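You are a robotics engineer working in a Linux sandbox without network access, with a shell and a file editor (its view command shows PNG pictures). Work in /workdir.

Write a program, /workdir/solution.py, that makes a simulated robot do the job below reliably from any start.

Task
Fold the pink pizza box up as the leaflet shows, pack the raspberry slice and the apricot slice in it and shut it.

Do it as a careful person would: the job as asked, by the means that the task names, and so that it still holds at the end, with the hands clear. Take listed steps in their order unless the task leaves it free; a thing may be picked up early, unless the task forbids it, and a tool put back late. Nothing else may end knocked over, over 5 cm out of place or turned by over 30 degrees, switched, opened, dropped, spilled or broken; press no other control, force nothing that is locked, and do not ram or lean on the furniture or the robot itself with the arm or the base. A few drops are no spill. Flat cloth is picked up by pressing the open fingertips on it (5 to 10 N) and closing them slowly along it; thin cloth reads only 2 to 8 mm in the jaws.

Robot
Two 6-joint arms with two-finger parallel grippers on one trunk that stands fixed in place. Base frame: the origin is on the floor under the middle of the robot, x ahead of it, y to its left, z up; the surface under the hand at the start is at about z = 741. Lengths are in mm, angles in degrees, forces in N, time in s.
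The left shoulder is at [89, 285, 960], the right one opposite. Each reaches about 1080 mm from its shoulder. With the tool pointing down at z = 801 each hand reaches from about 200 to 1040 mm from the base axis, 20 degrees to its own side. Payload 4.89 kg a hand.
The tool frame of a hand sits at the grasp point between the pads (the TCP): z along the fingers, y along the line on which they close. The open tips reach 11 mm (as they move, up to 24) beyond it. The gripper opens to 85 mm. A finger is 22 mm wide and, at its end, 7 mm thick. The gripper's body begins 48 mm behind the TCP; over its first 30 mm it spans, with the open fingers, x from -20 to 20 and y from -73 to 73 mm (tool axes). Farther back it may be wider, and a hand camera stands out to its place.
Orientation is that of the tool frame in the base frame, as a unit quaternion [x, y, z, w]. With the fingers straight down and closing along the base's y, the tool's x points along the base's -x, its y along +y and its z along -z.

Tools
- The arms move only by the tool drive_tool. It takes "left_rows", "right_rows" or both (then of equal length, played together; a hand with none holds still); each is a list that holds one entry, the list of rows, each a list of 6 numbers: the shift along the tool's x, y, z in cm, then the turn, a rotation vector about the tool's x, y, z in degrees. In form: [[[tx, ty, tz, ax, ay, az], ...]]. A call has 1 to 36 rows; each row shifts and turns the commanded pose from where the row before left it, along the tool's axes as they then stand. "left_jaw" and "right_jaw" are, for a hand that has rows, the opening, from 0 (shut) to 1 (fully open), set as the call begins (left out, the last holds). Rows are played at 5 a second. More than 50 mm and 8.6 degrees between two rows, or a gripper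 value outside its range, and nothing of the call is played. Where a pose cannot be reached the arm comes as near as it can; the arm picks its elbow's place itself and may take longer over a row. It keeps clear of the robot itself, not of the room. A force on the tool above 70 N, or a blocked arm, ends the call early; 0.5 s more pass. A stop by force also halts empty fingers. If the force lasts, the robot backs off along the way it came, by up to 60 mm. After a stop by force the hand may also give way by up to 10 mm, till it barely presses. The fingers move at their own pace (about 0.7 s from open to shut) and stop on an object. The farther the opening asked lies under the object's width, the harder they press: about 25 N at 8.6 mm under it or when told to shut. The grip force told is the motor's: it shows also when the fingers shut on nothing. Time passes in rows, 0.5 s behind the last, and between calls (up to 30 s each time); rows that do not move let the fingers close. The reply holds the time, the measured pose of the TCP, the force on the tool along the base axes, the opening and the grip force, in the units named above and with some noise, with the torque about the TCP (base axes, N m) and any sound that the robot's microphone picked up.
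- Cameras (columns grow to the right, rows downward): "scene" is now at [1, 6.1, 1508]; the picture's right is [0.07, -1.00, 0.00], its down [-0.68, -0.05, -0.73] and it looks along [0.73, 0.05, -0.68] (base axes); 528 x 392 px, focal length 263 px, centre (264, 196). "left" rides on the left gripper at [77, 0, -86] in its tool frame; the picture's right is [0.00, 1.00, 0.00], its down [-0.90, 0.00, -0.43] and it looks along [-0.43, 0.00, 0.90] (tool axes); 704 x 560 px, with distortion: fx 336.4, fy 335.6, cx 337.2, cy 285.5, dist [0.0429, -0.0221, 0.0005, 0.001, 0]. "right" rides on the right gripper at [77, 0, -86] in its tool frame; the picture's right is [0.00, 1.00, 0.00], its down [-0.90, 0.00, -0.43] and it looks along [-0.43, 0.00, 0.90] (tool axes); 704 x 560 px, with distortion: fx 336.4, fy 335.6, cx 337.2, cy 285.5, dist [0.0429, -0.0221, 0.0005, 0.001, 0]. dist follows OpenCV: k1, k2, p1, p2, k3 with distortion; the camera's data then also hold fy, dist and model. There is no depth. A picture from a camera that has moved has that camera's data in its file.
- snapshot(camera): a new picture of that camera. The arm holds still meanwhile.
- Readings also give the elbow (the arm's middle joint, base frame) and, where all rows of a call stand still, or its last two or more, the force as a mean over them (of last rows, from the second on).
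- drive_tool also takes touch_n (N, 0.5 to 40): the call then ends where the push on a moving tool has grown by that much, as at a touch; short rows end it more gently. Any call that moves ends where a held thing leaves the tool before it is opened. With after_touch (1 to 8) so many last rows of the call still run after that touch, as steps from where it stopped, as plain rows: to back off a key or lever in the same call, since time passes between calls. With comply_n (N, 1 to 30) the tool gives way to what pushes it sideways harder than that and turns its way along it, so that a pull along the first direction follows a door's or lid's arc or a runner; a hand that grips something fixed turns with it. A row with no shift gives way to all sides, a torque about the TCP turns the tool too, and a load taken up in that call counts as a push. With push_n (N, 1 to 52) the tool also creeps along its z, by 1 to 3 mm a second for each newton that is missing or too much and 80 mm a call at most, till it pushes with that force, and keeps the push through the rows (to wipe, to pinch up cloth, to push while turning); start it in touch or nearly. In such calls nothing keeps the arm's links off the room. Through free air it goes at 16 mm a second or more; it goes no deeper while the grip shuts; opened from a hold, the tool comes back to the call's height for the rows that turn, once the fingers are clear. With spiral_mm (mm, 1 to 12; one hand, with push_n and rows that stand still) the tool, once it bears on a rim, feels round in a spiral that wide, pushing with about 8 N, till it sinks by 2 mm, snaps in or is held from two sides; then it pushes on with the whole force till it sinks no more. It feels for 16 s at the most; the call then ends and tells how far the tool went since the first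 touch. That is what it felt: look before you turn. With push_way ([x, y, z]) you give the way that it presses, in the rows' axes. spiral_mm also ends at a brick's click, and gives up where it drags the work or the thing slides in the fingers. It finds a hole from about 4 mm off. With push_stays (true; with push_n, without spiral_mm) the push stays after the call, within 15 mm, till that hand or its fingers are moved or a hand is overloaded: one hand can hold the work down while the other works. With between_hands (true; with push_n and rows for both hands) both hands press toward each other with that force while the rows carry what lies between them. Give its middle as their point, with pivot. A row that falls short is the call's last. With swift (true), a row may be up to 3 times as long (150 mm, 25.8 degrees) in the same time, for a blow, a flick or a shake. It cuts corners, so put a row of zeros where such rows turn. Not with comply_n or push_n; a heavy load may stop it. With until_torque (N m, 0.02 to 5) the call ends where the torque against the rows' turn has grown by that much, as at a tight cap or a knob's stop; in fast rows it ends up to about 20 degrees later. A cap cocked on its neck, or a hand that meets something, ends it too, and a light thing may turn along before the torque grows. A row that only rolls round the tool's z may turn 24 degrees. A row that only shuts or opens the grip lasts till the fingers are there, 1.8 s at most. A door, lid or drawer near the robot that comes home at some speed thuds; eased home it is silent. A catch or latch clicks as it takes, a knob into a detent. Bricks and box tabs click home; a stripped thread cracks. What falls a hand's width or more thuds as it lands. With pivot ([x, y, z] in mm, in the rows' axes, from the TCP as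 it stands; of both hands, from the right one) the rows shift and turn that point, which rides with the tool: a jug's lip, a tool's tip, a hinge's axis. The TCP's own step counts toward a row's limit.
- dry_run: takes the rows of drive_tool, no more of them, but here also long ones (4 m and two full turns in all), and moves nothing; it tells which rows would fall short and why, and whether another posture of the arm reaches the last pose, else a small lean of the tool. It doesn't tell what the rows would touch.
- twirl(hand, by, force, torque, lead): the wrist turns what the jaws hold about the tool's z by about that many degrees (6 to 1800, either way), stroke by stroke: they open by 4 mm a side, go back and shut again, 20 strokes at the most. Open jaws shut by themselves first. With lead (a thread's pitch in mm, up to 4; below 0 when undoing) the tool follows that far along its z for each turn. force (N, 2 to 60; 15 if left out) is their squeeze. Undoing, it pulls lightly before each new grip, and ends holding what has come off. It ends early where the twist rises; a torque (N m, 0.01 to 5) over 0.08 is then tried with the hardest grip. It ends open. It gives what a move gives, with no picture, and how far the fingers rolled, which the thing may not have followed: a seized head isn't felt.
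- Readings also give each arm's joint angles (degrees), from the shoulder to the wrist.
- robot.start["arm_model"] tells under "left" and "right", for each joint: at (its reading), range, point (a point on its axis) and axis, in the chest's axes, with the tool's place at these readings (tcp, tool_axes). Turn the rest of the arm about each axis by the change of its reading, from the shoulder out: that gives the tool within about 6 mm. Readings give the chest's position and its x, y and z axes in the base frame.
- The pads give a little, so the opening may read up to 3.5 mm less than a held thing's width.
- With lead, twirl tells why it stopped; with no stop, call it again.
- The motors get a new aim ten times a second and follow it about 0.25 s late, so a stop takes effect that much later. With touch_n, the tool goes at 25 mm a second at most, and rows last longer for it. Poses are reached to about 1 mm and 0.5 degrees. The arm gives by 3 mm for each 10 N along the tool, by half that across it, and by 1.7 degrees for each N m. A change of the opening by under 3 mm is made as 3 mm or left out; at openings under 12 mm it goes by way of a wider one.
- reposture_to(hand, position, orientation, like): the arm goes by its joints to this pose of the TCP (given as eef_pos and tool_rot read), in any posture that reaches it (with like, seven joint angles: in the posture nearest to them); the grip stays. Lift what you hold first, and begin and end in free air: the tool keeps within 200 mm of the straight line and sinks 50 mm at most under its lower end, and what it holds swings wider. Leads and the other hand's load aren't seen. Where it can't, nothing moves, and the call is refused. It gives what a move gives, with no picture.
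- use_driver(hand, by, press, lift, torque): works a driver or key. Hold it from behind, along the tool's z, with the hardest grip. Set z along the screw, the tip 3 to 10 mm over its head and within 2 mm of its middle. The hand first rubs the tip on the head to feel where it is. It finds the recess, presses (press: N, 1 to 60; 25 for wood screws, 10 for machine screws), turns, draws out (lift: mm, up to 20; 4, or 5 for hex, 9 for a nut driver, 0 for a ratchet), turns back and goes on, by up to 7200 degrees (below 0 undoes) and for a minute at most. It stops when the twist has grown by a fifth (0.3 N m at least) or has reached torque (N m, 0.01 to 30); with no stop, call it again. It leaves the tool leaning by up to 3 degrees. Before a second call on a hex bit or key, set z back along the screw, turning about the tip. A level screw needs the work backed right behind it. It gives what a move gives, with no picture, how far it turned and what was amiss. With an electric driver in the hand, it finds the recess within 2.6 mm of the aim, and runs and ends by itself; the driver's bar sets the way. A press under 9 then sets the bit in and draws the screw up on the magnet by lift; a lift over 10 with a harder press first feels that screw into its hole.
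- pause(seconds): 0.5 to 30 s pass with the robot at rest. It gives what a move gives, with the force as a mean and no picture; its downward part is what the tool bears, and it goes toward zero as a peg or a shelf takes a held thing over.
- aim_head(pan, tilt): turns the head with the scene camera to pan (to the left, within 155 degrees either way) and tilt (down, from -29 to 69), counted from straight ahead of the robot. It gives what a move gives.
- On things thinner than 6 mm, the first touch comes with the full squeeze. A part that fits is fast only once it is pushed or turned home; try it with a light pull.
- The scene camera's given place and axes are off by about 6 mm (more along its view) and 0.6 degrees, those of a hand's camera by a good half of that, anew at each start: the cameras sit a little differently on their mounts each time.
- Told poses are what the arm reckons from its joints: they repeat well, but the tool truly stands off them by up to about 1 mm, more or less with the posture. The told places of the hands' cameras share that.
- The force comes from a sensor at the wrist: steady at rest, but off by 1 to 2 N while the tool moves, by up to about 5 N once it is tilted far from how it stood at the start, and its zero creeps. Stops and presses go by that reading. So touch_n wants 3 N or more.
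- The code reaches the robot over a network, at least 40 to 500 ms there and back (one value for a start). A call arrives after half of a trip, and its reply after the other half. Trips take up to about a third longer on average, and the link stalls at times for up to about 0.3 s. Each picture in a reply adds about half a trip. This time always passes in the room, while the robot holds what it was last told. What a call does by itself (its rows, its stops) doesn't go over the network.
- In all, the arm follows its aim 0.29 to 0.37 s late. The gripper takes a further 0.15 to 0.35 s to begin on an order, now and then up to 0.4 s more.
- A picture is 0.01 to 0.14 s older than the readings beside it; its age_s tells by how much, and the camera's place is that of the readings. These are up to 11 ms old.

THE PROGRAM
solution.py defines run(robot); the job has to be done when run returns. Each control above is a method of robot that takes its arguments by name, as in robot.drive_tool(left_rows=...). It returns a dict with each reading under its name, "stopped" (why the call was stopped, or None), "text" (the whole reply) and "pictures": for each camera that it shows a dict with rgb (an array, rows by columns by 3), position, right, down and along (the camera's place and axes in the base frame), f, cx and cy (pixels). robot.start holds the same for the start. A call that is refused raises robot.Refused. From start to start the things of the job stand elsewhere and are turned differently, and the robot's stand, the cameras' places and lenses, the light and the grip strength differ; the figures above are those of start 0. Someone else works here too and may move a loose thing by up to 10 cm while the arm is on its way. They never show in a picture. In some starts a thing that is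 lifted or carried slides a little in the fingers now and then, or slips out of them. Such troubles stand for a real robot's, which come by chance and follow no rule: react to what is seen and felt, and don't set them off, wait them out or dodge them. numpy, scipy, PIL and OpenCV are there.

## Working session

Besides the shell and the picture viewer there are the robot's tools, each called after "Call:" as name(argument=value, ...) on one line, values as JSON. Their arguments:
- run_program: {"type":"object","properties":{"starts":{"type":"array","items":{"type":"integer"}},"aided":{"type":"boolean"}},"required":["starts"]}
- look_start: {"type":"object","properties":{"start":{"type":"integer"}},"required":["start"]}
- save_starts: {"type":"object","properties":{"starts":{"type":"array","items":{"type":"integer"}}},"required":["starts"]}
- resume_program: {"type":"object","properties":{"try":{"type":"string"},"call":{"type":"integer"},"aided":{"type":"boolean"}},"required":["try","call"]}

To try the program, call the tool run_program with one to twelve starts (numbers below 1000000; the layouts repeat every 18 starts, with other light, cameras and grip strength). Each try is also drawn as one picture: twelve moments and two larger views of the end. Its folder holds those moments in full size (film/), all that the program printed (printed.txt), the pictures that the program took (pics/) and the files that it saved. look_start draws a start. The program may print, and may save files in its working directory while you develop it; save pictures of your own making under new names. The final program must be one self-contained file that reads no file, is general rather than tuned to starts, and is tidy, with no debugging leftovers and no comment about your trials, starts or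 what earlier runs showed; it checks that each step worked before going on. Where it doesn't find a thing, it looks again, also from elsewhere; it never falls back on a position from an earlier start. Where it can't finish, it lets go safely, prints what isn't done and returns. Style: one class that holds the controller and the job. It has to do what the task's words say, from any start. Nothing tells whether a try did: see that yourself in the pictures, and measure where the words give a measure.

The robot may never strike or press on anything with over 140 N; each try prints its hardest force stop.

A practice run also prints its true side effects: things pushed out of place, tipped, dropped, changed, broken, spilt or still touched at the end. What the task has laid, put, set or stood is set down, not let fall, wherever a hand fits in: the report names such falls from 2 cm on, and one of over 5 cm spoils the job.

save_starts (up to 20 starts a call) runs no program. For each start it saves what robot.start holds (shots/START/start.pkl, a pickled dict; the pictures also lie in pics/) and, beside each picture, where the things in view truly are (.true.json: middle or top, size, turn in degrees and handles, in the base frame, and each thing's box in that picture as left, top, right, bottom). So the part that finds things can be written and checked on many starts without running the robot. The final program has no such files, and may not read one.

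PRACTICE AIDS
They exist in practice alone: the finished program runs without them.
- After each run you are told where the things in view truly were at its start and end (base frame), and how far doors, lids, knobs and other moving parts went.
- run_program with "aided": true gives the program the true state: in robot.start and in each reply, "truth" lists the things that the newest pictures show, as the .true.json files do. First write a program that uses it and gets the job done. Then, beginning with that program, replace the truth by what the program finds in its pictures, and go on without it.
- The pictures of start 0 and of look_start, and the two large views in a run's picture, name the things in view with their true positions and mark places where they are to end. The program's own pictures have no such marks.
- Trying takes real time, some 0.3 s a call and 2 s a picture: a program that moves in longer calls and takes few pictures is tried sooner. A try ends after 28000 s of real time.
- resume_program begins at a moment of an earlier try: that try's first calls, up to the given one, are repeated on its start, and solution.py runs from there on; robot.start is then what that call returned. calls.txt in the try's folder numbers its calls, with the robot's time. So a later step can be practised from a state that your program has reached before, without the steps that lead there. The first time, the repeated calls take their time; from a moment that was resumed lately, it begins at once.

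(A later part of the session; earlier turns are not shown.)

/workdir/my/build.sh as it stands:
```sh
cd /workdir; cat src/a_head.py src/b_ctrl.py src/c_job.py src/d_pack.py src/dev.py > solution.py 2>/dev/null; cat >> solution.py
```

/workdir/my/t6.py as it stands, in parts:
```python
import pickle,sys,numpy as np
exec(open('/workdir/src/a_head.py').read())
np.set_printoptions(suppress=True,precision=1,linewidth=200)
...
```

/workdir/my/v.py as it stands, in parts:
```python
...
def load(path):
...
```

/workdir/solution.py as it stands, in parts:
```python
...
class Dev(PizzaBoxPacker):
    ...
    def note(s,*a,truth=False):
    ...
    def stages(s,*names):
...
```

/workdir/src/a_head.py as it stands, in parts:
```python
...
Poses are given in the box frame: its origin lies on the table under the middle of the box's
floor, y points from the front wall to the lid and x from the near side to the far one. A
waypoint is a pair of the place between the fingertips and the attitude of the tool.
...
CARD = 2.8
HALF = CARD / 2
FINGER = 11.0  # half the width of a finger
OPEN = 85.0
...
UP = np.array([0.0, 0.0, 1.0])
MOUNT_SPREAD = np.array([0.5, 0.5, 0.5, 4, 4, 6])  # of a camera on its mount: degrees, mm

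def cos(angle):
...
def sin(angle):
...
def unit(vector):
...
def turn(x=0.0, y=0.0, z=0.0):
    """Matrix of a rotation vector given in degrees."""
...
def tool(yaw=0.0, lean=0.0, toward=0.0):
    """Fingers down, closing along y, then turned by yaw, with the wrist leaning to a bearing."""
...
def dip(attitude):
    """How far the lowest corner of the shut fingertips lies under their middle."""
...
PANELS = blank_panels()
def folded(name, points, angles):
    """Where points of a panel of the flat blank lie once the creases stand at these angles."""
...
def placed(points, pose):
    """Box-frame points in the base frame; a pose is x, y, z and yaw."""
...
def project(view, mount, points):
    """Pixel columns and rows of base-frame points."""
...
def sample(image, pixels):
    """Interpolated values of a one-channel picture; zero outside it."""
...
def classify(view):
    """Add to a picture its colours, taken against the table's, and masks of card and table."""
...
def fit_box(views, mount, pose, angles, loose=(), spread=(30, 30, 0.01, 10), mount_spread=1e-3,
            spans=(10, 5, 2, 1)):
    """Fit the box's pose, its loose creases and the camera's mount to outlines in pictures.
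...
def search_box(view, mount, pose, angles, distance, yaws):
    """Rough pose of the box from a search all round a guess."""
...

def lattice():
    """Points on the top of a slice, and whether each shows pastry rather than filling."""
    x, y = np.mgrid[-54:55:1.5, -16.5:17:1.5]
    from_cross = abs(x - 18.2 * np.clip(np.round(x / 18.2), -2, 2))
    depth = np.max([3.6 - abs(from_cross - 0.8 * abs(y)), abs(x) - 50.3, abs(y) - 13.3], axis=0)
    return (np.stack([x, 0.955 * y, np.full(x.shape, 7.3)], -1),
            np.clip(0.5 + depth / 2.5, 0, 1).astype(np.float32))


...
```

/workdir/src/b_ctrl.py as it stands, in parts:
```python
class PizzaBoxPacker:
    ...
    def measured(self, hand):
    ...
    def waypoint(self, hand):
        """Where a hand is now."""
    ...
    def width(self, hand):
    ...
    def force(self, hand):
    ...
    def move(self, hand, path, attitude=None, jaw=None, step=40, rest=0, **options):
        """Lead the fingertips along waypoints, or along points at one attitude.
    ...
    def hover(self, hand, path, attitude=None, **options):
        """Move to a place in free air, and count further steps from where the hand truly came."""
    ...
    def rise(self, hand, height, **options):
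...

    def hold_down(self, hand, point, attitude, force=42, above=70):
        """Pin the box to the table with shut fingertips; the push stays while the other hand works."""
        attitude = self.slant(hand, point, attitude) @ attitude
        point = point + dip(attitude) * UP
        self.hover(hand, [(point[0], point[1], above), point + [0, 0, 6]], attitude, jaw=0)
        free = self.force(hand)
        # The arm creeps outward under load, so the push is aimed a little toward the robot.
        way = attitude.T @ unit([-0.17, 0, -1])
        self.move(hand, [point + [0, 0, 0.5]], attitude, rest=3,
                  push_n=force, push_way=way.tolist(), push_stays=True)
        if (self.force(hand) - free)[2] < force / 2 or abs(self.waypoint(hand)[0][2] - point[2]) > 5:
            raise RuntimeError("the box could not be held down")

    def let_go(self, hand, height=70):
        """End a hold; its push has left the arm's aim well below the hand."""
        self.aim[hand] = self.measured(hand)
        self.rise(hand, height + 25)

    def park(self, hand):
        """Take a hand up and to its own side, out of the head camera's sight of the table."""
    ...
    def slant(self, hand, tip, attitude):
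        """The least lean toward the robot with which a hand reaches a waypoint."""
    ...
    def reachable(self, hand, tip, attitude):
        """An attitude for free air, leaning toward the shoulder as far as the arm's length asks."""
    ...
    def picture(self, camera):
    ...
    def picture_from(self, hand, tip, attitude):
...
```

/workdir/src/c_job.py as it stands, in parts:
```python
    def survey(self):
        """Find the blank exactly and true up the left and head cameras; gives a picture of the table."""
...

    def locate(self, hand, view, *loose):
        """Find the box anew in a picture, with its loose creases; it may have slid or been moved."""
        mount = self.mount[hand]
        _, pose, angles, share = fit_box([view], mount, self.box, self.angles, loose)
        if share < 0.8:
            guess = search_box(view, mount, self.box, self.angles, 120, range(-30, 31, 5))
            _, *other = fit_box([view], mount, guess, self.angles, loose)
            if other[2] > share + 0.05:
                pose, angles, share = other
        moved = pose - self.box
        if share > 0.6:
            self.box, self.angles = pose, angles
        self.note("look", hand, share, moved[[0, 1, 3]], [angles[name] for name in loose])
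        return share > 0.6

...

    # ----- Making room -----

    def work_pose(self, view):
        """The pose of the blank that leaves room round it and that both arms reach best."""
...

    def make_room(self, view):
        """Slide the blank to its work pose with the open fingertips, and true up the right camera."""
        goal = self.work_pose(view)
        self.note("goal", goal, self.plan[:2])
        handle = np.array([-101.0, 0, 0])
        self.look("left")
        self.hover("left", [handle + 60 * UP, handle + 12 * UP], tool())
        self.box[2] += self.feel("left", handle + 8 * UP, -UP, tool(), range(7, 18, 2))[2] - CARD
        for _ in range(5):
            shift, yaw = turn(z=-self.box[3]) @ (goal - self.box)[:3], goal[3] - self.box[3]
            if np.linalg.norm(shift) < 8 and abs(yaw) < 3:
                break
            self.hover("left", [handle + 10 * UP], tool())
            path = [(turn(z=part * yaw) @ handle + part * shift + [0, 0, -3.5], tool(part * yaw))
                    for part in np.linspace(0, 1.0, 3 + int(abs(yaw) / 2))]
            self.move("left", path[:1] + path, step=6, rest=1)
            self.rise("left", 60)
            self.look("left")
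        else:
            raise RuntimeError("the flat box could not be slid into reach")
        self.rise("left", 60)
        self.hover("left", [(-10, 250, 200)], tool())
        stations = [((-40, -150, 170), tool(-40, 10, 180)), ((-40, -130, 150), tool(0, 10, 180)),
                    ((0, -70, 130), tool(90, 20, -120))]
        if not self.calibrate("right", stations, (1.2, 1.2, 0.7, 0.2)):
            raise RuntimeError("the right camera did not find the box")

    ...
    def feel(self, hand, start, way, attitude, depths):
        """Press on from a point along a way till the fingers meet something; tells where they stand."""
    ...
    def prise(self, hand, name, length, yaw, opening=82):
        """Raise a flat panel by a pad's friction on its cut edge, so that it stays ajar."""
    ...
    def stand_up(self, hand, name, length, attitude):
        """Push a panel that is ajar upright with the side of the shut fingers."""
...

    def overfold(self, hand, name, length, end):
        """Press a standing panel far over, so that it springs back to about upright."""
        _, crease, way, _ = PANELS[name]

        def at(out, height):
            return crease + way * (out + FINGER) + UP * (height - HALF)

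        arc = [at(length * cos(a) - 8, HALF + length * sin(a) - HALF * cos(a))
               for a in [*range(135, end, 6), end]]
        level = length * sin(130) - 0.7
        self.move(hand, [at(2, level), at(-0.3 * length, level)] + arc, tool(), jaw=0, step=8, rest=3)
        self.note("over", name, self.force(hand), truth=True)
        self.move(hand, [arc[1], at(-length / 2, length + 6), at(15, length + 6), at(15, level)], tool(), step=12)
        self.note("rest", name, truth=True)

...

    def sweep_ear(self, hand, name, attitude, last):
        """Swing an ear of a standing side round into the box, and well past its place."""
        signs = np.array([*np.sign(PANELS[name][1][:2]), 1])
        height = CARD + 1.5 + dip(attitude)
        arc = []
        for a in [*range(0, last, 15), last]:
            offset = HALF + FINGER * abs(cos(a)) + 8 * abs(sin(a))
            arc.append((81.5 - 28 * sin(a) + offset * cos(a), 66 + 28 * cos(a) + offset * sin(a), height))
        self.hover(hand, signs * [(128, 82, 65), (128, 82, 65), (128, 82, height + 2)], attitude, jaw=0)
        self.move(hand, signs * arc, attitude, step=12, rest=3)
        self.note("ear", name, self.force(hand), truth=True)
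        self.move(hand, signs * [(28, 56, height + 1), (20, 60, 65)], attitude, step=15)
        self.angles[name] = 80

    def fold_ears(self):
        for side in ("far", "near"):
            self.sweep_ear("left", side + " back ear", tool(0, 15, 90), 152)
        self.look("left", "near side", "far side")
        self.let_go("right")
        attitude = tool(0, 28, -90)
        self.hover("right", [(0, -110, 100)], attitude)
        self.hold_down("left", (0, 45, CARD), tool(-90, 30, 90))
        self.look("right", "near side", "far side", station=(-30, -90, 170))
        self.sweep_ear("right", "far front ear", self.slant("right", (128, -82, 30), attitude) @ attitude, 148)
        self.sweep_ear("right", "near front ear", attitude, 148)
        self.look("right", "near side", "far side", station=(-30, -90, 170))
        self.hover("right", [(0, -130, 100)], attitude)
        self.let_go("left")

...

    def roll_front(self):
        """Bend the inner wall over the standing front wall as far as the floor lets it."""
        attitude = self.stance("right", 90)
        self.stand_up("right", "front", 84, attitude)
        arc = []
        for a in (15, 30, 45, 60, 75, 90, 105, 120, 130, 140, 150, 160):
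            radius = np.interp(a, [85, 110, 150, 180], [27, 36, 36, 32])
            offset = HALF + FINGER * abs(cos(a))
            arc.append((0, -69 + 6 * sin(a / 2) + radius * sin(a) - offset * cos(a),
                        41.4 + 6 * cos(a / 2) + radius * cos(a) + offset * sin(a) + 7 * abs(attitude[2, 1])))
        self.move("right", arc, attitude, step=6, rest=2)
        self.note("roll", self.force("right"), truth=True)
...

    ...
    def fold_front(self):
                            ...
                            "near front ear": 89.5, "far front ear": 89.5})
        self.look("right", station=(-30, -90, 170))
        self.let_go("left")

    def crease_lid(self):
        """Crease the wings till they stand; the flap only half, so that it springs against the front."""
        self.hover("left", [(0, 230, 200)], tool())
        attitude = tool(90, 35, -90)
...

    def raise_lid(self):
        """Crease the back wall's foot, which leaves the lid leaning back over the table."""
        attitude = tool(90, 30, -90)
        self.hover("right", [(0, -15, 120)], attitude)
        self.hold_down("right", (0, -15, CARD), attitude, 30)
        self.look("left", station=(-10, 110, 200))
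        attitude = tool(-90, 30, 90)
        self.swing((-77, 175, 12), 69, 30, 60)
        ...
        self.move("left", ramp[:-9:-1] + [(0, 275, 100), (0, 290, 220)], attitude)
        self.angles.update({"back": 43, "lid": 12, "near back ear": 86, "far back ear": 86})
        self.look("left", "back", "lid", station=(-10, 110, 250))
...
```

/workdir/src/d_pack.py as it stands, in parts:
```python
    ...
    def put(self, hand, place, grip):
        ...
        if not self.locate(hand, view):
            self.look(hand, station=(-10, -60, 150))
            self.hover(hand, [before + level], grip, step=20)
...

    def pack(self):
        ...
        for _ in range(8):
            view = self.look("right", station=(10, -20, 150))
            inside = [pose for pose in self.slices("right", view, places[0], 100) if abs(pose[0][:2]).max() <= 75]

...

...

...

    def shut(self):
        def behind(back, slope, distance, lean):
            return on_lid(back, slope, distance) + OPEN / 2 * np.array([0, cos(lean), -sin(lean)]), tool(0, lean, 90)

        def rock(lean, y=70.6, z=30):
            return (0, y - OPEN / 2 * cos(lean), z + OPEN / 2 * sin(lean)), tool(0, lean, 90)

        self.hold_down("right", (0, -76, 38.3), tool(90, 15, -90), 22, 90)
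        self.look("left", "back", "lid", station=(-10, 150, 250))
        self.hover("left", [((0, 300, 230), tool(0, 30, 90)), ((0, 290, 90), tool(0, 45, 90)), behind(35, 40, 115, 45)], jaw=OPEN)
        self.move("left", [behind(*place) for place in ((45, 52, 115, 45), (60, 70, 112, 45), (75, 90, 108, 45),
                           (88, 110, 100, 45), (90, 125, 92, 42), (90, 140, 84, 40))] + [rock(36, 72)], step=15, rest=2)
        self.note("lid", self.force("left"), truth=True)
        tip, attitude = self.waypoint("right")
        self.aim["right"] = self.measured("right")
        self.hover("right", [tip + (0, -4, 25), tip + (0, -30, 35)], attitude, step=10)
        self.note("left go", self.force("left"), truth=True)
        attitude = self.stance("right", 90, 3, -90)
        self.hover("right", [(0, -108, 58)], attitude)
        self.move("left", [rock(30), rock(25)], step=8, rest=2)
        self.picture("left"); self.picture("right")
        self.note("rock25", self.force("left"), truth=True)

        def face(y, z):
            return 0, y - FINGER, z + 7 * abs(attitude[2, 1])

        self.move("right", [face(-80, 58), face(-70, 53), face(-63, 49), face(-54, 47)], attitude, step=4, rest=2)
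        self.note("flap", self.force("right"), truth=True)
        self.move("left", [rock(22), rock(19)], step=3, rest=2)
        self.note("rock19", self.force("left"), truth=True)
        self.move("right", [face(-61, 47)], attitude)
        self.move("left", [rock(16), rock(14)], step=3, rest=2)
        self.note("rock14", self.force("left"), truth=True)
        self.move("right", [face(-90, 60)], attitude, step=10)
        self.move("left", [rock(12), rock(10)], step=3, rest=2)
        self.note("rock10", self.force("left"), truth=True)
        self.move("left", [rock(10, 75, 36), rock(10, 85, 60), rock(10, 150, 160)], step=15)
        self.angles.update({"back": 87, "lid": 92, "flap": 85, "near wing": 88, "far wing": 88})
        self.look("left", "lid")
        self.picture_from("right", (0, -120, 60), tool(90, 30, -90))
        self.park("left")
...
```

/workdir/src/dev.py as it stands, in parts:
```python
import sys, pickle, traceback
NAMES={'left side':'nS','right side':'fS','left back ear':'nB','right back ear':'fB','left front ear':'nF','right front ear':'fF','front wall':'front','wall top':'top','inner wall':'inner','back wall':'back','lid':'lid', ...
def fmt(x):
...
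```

View /tmp/s036.png

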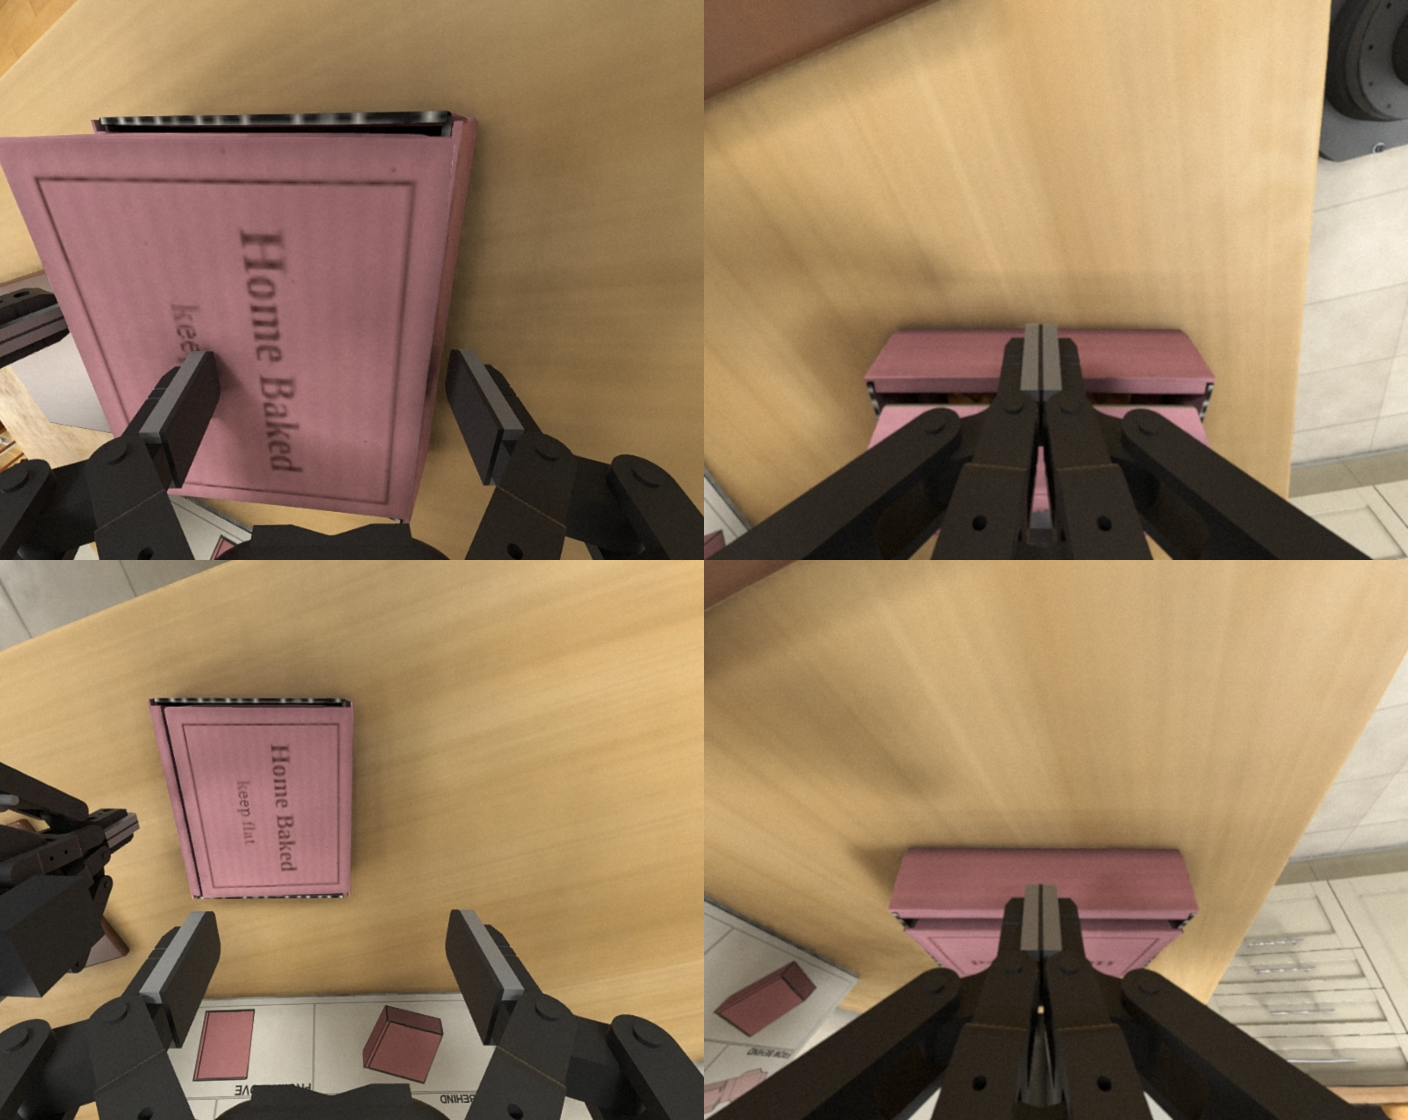

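```bash
cd /workdir && cut -c1-150 runs/033_start2/log.txt | head -40; cat > my/t7.py <<'E'
import pickle,sys,numpy as np
exec(open('/workdir/src/a_head.py').read())
def gauge_ear(view, mount, pose, angles, name):
    outline = PANELS[name][3]
    rim = np.vstack([np.linspace(outline[0], outline[1], 12)[3:], np.linspace(outline[1], outline[2], 9)])
    def contrast(angle):
        before, on, behind = (sample(view["red"], project(view, mount, placed(folded(name, rim + side * UP, {**angles, name: angle}), pose)))
                              for side in (-3.5, 0, 3.5))
        return (np.minimum(before, behind) - on).mean()
    a=max(range(-60, 121, 2), key=contrast)
    return a, round(contrast(a),2)
for f in sys.argv[1:]:
    d=pickle.load(open(f,'rb'))
    if 'scene' in f: continue
    v=classify(d['view']); T=d['truth']
    A={k:T[k2]['now'] if k2 in T else d['angles'][k] for k in PANELS for k2 in [{'front':'front wall','top':'wall top','inner':'inner wall','back':'back wall','flap':'lid flap'}.get(k,k.replace('near','left').replace('far','right').replace('wing','lid wing'))]}
    _,p,_,sh=fit_box([v],d['mount'],d['box'],A)
    print(f[-14:],round(sh,2),*[(A[n],*gauge_ear(v,d['mount'],p,A,n)) for n in PANELS if 'ear' in n.split()[-1]])
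E
python3 my/t7.py $(ls runs/033_start2/v0*.pkl | head -9) | sed 's/np.float64//g'
```

```text
== fold_ears 156.0
163.3  ear far back ear [-0.9 0.46 -0.2] | nS=90.9 fS=87.4 nB=-41.2 fB=149.7 nF=-41.1 fF=-39.8
172.1  ear near back ear [0.2 0.03 0.4] | nS=89.2 fS=85.5 nB=148.1 fB=79.7
176.1 v1 look left 1 [-0.1 0.28 -0] [86.7 86.7] | nS=86.8 nB=79.1
190.5 v2 look right 0.92 [-2.1 -0.5 -0.4] [86.1 86.1]  
197.4  ear far front ear [-0.8 0.27 -1.2] | fF=142.7
206.2  ear near front ear [1.5 -0.3 -0.6] | fS=84.3 nF=142.1 fF=75.1
210.1 v3 look right 0.97 [0.65 0.44 -0.2] [85.1 85.6] | nF=75
215.5  push [-3.3 1.4 0.3] | nS=92.4
217.7  pushed  
222.7  push [-7.6 0.76 1.5]  
225.1  pushed  
== crease_front 229.0
241.1 v4 look left 0.9 [0.34 1.3 0.42] [87.3 85.2]  
248.6  grip 3.1 [2.7 1.7 -0.1]  
252  swung [-1.2 0.3 -1.9] | OFF=[-0.3 -23.9 -0.1] nS=90.1 fS=80.5 nF=86.7 fF=78.6 front=49.2
258.2  down [-0.6 -0.8 3.9] | OFF=[1.4 0.73 -0.1] nF=81 fF=74.7 front=19.4
== fold_front 263.5
271.3 v5 look right 1 [2.3 0.98 -0.1] [20.4 87.4 81.2]  
279.2  stand front [-1.2 -1.3 0.3] | OFF=[0.12 0.52 0.05] nS=85.4 fS=79.3 nF=88.9 fF=88.4 front=85.7 top=6.7 inner=5.6
284.6  roll [-0.7 4.3 4.6] | nS=90 fS=90 front=88.2 top=97.7 inner=56.2
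287.4  rolled | nF=86.5 fF=86.4 front=49.5 top=51.1 inner=26.9
297.4  close [-0.8 -1.5 -0.8] 56.2 | nF=89.6 fF=89.6 front=90.1
299.2  close [-0.8 -1.6 0.5] 46 | front=87
301  bend 10 [-0.2 0.57 0.9] 44.1 | front=88.9 top=70.4 inner=32.4
303  bend 30 [0.04 -0.8 2.6] 39.4 | top=84 inner=37.8
305.1  bend 48 [-1.6 -2.6 5.2] 30 | top=91.3 inner=47.9
307.1  bend 62 [0.39 -1 4.9] 23 | top=97.1 inner=57
309.3  pinch 0 [0.62 -60.9 12] [-0.2 -2 1] 17.6 | top=81.7 inner=82.4
312.2  pinch 2 [0.75 -64.7 12.6] [0.22 -4.1 -2] 9.4 | front=90.1 top=71.2 inner=109
320.7  press [-1.9 -0.6 16.9] True | top=82.5 inner=96.4
324.1 v6 look right 0.98 [0.35 1.5 -0.2] []  
== crease_lid 326.3
340.7 v7 look left 0.98 [0.06 0.26 0.29] []  
349  feel 6 [0.16 -0.3 -3.2] [-0.5 0.42 5.1]  
352.3  feel 9 [7.1 0.03 -0] [-5.6 0.94 0.8]  
357.5  prise near wing [-14.8 1.9 7.2] | nW=20.3
366.7  stand near wing [-4 0.92 1.4] | nW=89.7
370.6  over near wing [2 0.25 4.3] | nW=158.7
373.4  rest near wing | nW=84.9
/v001_left.pkl 1.0 (79.1, 80, (0.24)) (-41.1, -42, (0.12)) (79.7, 80, (0.2)) (-39.8, -40, (0.06))
v002_right.pkl 0.94 (79.1, 78, (0.21)) (-41.1, -42, (0.15)) (79.7, 78, (0.08)) (-39.8, -42, (0.05))
v003_right.pkl 0.99 (79.0, 78, (0.2)) (75.0, 76, (0.24)) (79.7, 78, (0.08)) (75.1, 76, (0.18))
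/v004_left.pkl 0.94 (79.0, 80, (0.24)) (75.0, 74, (0.19)) (79.6, 80, (0.19)) (75.1, 74, (0.15))
v005_right.pkl 1.0 (79.0, 80, (0.2)) (81.0, 82, (0.22)) (79.6, 78, (0.08)) (74.7, 74, (0.2))
v006_right.pkl 0.98 (79.0, 80, (0.2)) (89.5, 92, (0.0)) (79.6, 78, (0.08)) (89.5, 92, (0.01))
/v007_left.pkl 0.98 (79.0, 80, (0.08)) (89.5, -60, (0.0)) (79.6, 68, (0.01)) (89.5, -54, (0.0))
/v008_left.pkl 0.85 (79.0, 82, (0.08)) (89.5, -60, (0.0)) (79.6, 68, (0.01)) (89.5, -28, (0.0))
/v009_left.pkl 0.86 (79.0, 82, (0.07)) (89.5, -60, (0.0)) (79.6, 94, (-0.0)) (89.5, -48, (0.0))
```

```bash
cd /workdir && cp -r src src_036 && python3 - <<'E'
def sub(text,old,new):
    assert text.count(old)==1,(text.count(old),old)
    return text.replace(old,new)
def between(text,a,b,new):
    i=text.index(a); j=text.index(b,i) if b else len(text)
    return text[:i]+new+text[j:]
a=open('src/a_head.py').read()
a=sub(a,"def lattice():",'''def gauge_ear(view, mount, pose, angles, name):
    """The angle of an ear, from where the grey cut edge on its top shows against the card."""
    outline = PANELS[name][3]
    rim = np.vstack([np.linspace(*outline[:2], 12)[3:], np.linspace(*outline[1:3], 9)])

    def contrast(angle):
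        lines = folded(name, np.array([rim - 3.5 * UP, rim, rim + 3.5 * UP]), {**angles, name: angle})
        before, on, behind = sample(view["red"], project(view, mount, placed(lines, pose)))
        return (np.minimum(before, behind) - on).mean()

    return max(range(-60, 121, 2), key=contrast)


def lattice():''')
a=sub(a,"MOUNT_SPREAD =","""# Stations of the fingertips from which a hand's camera sees the box.
OVER_FRONT, OVER_FLOOR, OVER_BACK, OVER_LID = (-30, -90, 170), (35, 55, 200), (-10, 130, 250), (35, 230, 200)
MOUNT_SPREAD =""")
open('src/a_head.py','w').write(a)

b=open('src/b_ctrl.py').read()
b=between(b,"    def hold_down(","    def let_go(",'''    def hold_down(self, hand, point, attitude, station, *loose, force=42, above=70):
        """Pin the box to the table with shut fingertips, watched by the other hand from a station.

        The push stays while the other hand works.
        """
        other = "left" if hand == "right" else "right"
        attitude = self.slant(hand, point, attitude) @ attitude
        point = point + dip(attitude) * UP
        over = np.array([*point[:2], above])
        for _ in range(3):
            self.hover(other, [station], self.reachable(other, station, tool()), jaw=OPEN)
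            self.hover(hand, [over + 30 * UP, over], attitude, jaw=0)
            self.look(other, station, *loose)
            self.hover(hand, [over, point + 6 * UP], attitude)
            free = self.force(hand)
            # The arm creeps outward under load, so the push is aimed a little toward the robot.
            way = attitude.T @ unit([-0.17, 0, -1])
            self.move(hand, [point + 0.5 * UP], attitude, rest=3,
                      push_n=force, push_way=way.tolist(), push_stays=True)
            self.look(other, station, *loose)
            off = self.waypoint(hand)[0] - point
            self.note("hold", hand, off, self.force(hand) - free)
            if (self.force(hand) - free)[2] > force / 2 and (abs(off) < (15, 8, 5)).all():
                return
            self.let_go(hand, above)
        raise RuntimeError("the box could not be held down")

''')
open('src/b_ctrl.py','w').write(b)

c=open('src/c_job.py').read()
c=between(c,"    def locate(","    # ----- Making room",'''    def locate(self, hand, view, loose=(), otherwise=()):
        """Find the box anew in a picture, with its loose creases; it may have slid or been moved.

        Otherwise lists further sets of angles at which the creases may stand.
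        """
        def best_fit(guess):
            return max((fit_box([view], self.mount[hand], guess, {**self.angles, **shape}, loose)[1:]
                        for shape in ({}, *otherwise)), key=lambda fit: fit[2])

        pose, angles, share = best_fit(self.box)
        if share < 0.8:
            other = best_fit(search_box(view, self.mount[hand], self.box, self.angles, 120, range(-30, 31, 5)))
            if other[2] > share + 0.05:
                pose, angles, share = other
        moved = pose - self.box
        if share > 0.6:
            self.box, self.angles = pose, angles
        self.note("look", hand, share, moved[[0, 1, 3]], [angles[name] for name in loose])
        return share > 0.6

    def look(self, hand, station, *loose, otherwise=()):
        """Locate the box from above, rising for a wider view if need be."""
        for height in (0, 60, 120):
            view = self.picture_from(hand, station + height * UP, tool())
            if self.locate(hand, view, loose, otherwise):
                return view
        raise RuntimeError("the box was lost from sight")

''')
c=between(c,"    def make_room(","        stations = [((-40, -150",'''    def make_room(self):
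        """Slide the blank to its work pose with the open fingertips, and true up the right camera."""
        goal = self.work_pose(self.survey())
        self.note("goal", goal, self.plan[:2])
        handle = np.array([-101.0, 0, 0])
        for attempt in range(7):
            self.look("left", OVER_FLOOR)
            shift, yaw = turn(z=-self.box[3]) @ [*(goal - self.box)[:2], 0], goal[3] - self.box[3]
            if np.linalg.norm(shift) < 4 * attempt and abs(yaw) < 1.5 * attempt:
                break
            self.hover("left", [handle + 60 * UP, handle + 12 * UP], tool())
            self.box[2] += self.feel("left", handle + 8 * UP, -UP, tool(), range(7, 18, 2))[2] - CARD
            path = [(turn(z=part * yaw) @ handle + part * shift - 3.5 * UP, tool(part * yaw))
                    for part in np.linspace(0, 1.0, 3 + int(abs(yaw) / 2))]
            self.move("left", path[:1] + path, step=6, rest=1)
            self.rise("left", 60)
        else:
            raise RuntimeError("the flat box could not be slid into reach")
        self.hover("left", [(-10, 250, 200)], tool())
''')
c=between(c,"    def overfold(","    def sweep_ear(",'''    def fold_up(self, name, length, end, station, *loose):
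        """Raise a side or a wing, and press it far over till it springs back to upright."""
        _, crease, way, _ = PANELS[name]

        def at(out, height):
            return crease + way * (out + FINGER) + UP * (height - HALF)

        arc = [at(length * cos(a) - 8, HALF + length * sin(a) - HALF * cos(a))
               for a in [*range(135, end, 6), end]]
        level = length * sin(130) - 0.7
        self.prise("left", name, length, -90)
        self.stand_up("left", name, length, tool())
        for least in (88, 88, 87, 85, 83):
            self.move("left", [at(2, level), at(-0.3 * length, level)] + arc, tool(), step=8, rest=3)
            self.note("over", name, self.force("left"), truth=True)
            self.move("left", [arc[1], at(-length / 2, length + 6), at(-length / 2, 70)], tool(), step=12)
            self.angles[name] = 82
            self.look("left", station, name, *loose)
            if self.angles[name] > least:
                return
            self.hover("left", [at(20, 70), at(20, level)], tool())
        raise RuntimeError(f"the {name} does not stay upright")

    def fold_sides(self):
        self.hold_down("right", (0, -35, CARD), tool(90, 30, -90), OVER_FLOOR)
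        for side in ("near", "far"):
            ears = {side + " back ear": -38, side + " front ear": -38}  # they splay as the side is pressed over
            self.angles.update(ears)
            self.fold_up(side + " side", 39.5, 172, OVER_FLOOR, *ears)

''')
c=between(c,"    def sweep_ear(","    def roll_front(",'''    def fold_ear(self, hand, name, attitude, station):
        """Swing an ear of a standing side round into the box, and well past its place."""
        signs = np.array([*np.sign(PANELS[name][1][:2]), 1])
        attitude = self.slant(hand, signs * (128, 82, 30), attitude) @ attitude
        height = CARD + 1.5 + dip(attitude)
        for last in (153, 158, 163):
            arc = []
            for a in [*range(0, last, 15), last]:
                offset = HALF + FINGER * abs(cos(a)) + 8 * abs(sin(a))
                arc.append((81.5 - 28 * sin(a) + offset * cos(a), 66 + 28 * cos(a) + offset * sin(a), height))
            self.hover(hand, signs * ([(128, 82, 65)] * 3 + [(128, 82, height + 2)]), attitude, jaw=0)
            self.move(hand, signs * arc, attitude, step=12, rest=3)
            self.note("ear", name, self.force(hand), truth=True)
            self.move(hand, signs * [(28, 56, height + 1), (20, 60, 65)], attitude, step=15)
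            self.angles[name] = 78
            view = self.look(hand, station, "near side", "far side")
            self.angles[name] = gauge_ear(view, self.mount[hand], self.box, self.angles, name)
            self.note("gauge", self.angles[name])
            if self.angles[name] > 68:
                return
        raise RuntimeError(f"the {name} does not stay in")

    def fold_ears(self):
        for side in ("far", "near"):
            self.fold_ear("left", side + " back ear", tool(0, 15, 90), OVER_FLOOR)
        self.let_go("right")
        self.hold_down("left", (0, 45, CARD), tool(-90, 30, 90), OVER_FRONT, "near side", "far side")
        for side in ("far", "near"):
            self.fold_ear("right", side + " front ear", tool(0, 28, -90), OVER_FRONT)
        self.let_go("left")

    def swing(self, grip, hinge, lean, angle):
        """Pinch a standing panel with the left hand and carry it round a crease that runs along x."""
        attitude = tool(-90, lean, 90)
        grip, hinge = np.array(grip, float), np.array([0, hinge, HALF])
        self.hover("left", [grip - 55 * attitude[:, 2]] * 4 + [grip], attitude, jaw=30, step=25)
        self.move("left", [], jaw=0, rest=6)
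        self.note("grip", self.width("left"), self.force("left"))
        if not 1 < self.width("left") < 8:
            raise RuntimeError("the fingers did not close on the card")
        arc = [(hinge + turn(x=a) @ (grip - hinge), turn(x=a) @ attitude) for a in range(0, angle + 1, 5)]
        self.move("left", arc, rest=2)
        self.note("swung", self.force("left"), truth=True)
        return arc

    def crease_front(self):
        """Tilt the box up from its pinned front panel, which leaves that panel ajar."""
        for angle in (50, 55, 60):
            self.hold_down("right", (0, -85, CARD), tool(90, 35, -90), OVER_BACK, "near side", "far side")
            arc = self.swing((-81.5, 20, 22), -69, 35, angle)
            self.move("left", arc[:4:-1])
            self.let_go("right")
            self.move("left", arc[4::-1], rest=1)
            self.note("down", self.force("left"), truth=True)
            self.move("left", [], jaw=30, rest=6)
            self.rise("left", 70)
            self.look("left", OVER_FLOOR, "front", "near side", "far side", otherwise=[{"front": 20}])
            if self.angles["front"] > 10:
                return
        raise RuntimeError("the front wall does not stay ajar")

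''')
c=sub(c,'''        self.hold_down("left", (0, 45, CARD), tool(-90, 30, 90))
        self.look("right", "front", "near side", "far side", station=(-30, -90, 170))
''','''        self.hold_down("left", (0, 45, CARD), tool(-90, 30, 90), OVER_FRONT, "front", "near side", "far side")
''')
c=sub(c,'''        self.look("right", station=(-30, -90, 170))
''','''        self.look("right", OVER_FRONT, otherwise=[{"front": 52, "top": 57, "inner": 30}])
        if self.angles["front"] < 80:
            raise RuntimeError("the front wall sprang open again")
''')
c=between(c,'        self.hover("left", [(0, 230, 200)], tool())',"    def raise_lid(",'''        self.hold_down("right", (0, 150, CARD), tool(90, 35, -90), OVER_LID, force=45, above=90)
        for name in ("near wing", "far wing"):
            self.fold_up(name, 31.5, 165, OVER_LID)
        self.prise("left", "flap", 31.2, 0, 60)
        self.stand_up("left", "flap", 31.2, tool(-90))
        self.move("left", [(0, 285, 26), (0, 290, 60)], tool(-90), step=15)
        self.look("left", OVER_LID, "flap", otherwise=[{"flap": 47}])
        if self.angles["flap"] < 25:
            raise RuntimeError("the lid's flap was not creased")
        self.let_go("right", 100)

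''')
c=between(c,'''        attitude = tool(90, 30, -90)
        self.hover("right", [(0, -15, 120)]''','''        attitude = tool(-90, 30, 90)''','''        self.hold_down("right", (0, -15, CARD), tool(90, 30, -90), OVER_LID, force=30, above=90)
''')
c=between(c,'        self.angles.update({"back": 43','        self.let_go("right")\n','''        self.look("left", OVER_BACK, "back", "lid", otherwise=[{"back": 43, "lid": 12}])
        if self.angles["back"] < 25:
            raise RuntimeError("the back wall does not stay raised")
''')
open('src/c_job.py','w').write(c)

d=open('src/d_pack.py').read()
d=sub(d,'self.look(hand, station=(-10, -60, 150))','self.look(hand, (-10, -60, 150))')
d=sub(d,'self.look("right", station=(10, -20, 150))','self.look("right", (10, -20, 150))')
d=sub(d,'    def shut(self):\n','    def lower_lid(self):\n        """Bring the lid over and rock it down with the left hand, while the right one tucks its flap in."""\n')
d=sub(d,'''        self.hold_down("right", (0, -76, 38.3), tool(90, 15, -90), 22, 90)
        self.look("left", "back", "lid", station=(-10, 150, 250))
''','''        self.hold_down("right", (0, -76, 38.3), tool(90, 15, -90), OVER_BACK, "back", "lid", force=22, above=90)
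''')
d=sub(d,'        self.picture("left"); self.picture("right")\n','')
d=sub(d,'[rock(12), rock(10)]','[rock(11), rock(8.5)]')
d=between(d,'        self.angles.update({"back": 87',None,'''
    def shut(self):
        for _ in range(3):
            self.lower_lid()
            self.angles.update({"back": 87, "lid": 92, "flap": 87})
            self.look("left", OVER_LID, "lid", otherwise=[
                {"back": back, "lid": lid, "flap": 55} for back, lid in ((85, 70), (70, 55), (50, 40))])
            if self.angles["lid"] > 85:
                return
        raise RuntimeError("the lid does not stay shut")

    # ----- The job -----

    def withdraw(self):
        """Let go of whatever is held, and take both hands clear."""
        for hand in sorted(self.aim, key=lambda hand: -self.waypoint(hand)[0][2]):
            try:
                self.aim[hand] = self.measured(hand)
                self.move(hand, [self.waypoint(hand)], jaw=min(self.width(hand) + 8, OPEN), rest=6)
                self.park(hand)
            except (RuntimeError, self.robot.Refused) as trouble:
                print(f"The {hand} hand could not be taken clear: {trouble}.")

    def work(self):
        steps = [("laying the flat box ready", self.make_room),
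                 ("raising the sides", self.fold_sides),
                 ("turning the ears in", self.fold_ears),
                 ("raising the front wall", self.crease_front),
                 ("locking the front wall", self.fold_front),
                 ("creasing the lid's wings and flap", self.crease_lid),
                 ("raising the back wall", self.raise_lid),
                 ("packing the slices", self.pack),
                 ("shutting the lid", self.shut)]
        for index, (_, step) in enumerate(steps):
            try:
                step()
            except (RuntimeError, self.robot.Refused) as trouble:
                print(f"Stopped: {trouble}. Not done: {', '.join(name for name, _ in steps[index:])}.")
                break
        self.withdraw()
''')
open('src/d_pack.py','w').write(d)
E
cat > my/full.sh <<'E'
sh /workdir/my/build.sh <<'F'
def run(robot):
    s=Dev(robot); s.verbose=False
    s.stages('make_room','fold_sides','fold_ears','crease_front','fold_front','crease_lid','raise_lid','pack','shut'); s.picture('left'); s.picture('right'); s.note('last'); s.withdraw(); s.picture('scene'); s.shown={}; s.note('END')
F
E
sh my/full.sh; python3 -m pyflakes solution.py 2>&1 | head; python3 -c "import solution"
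```

```text
python3.13: No module named pyflakes
```

```bash
cd /workdir && cat > my/ed.py <<'E'
def sub(f,old,new):
    f='/workdir/src/'+{'a':'a_head','b':'b_ctrl','c':'c_job','d':'d_pack'}.get(f,f)+'.py'; t=open(f).read()
    if isinstance(old,tuple):
        i=t.index(old[0]); j=t.index(old[1],i) if old[1] else len(t); t=t[:i]+new+t[j:]
    else:
        assert t.count(old)==1,(t.count(old),old); t=t.replace(old,new)
    open(f,'w').write(t)
E
cd my && python3 - <<'E'
from ed import sub
sub('b','''            self.hover(other, [station], self.reachable(other, station, tool()), jaw=OPEN)
            self.hover(hand, [over + 30 * UP, over], attitude, jaw=0)
''','''            self.hover(hand, [over + 30 * UP, over], attitude, jaw=0)
''')
sub('c','''        self.hold_down("right", (0, 150, CARD)''','''        self.hover("left", [OVER_LID], tool())
        self.hold_down("right", (0, 150, CARD)''')
E
cd ..; sh my/full.sh; python3 -c "import solution"
```

```text
(no output)
```

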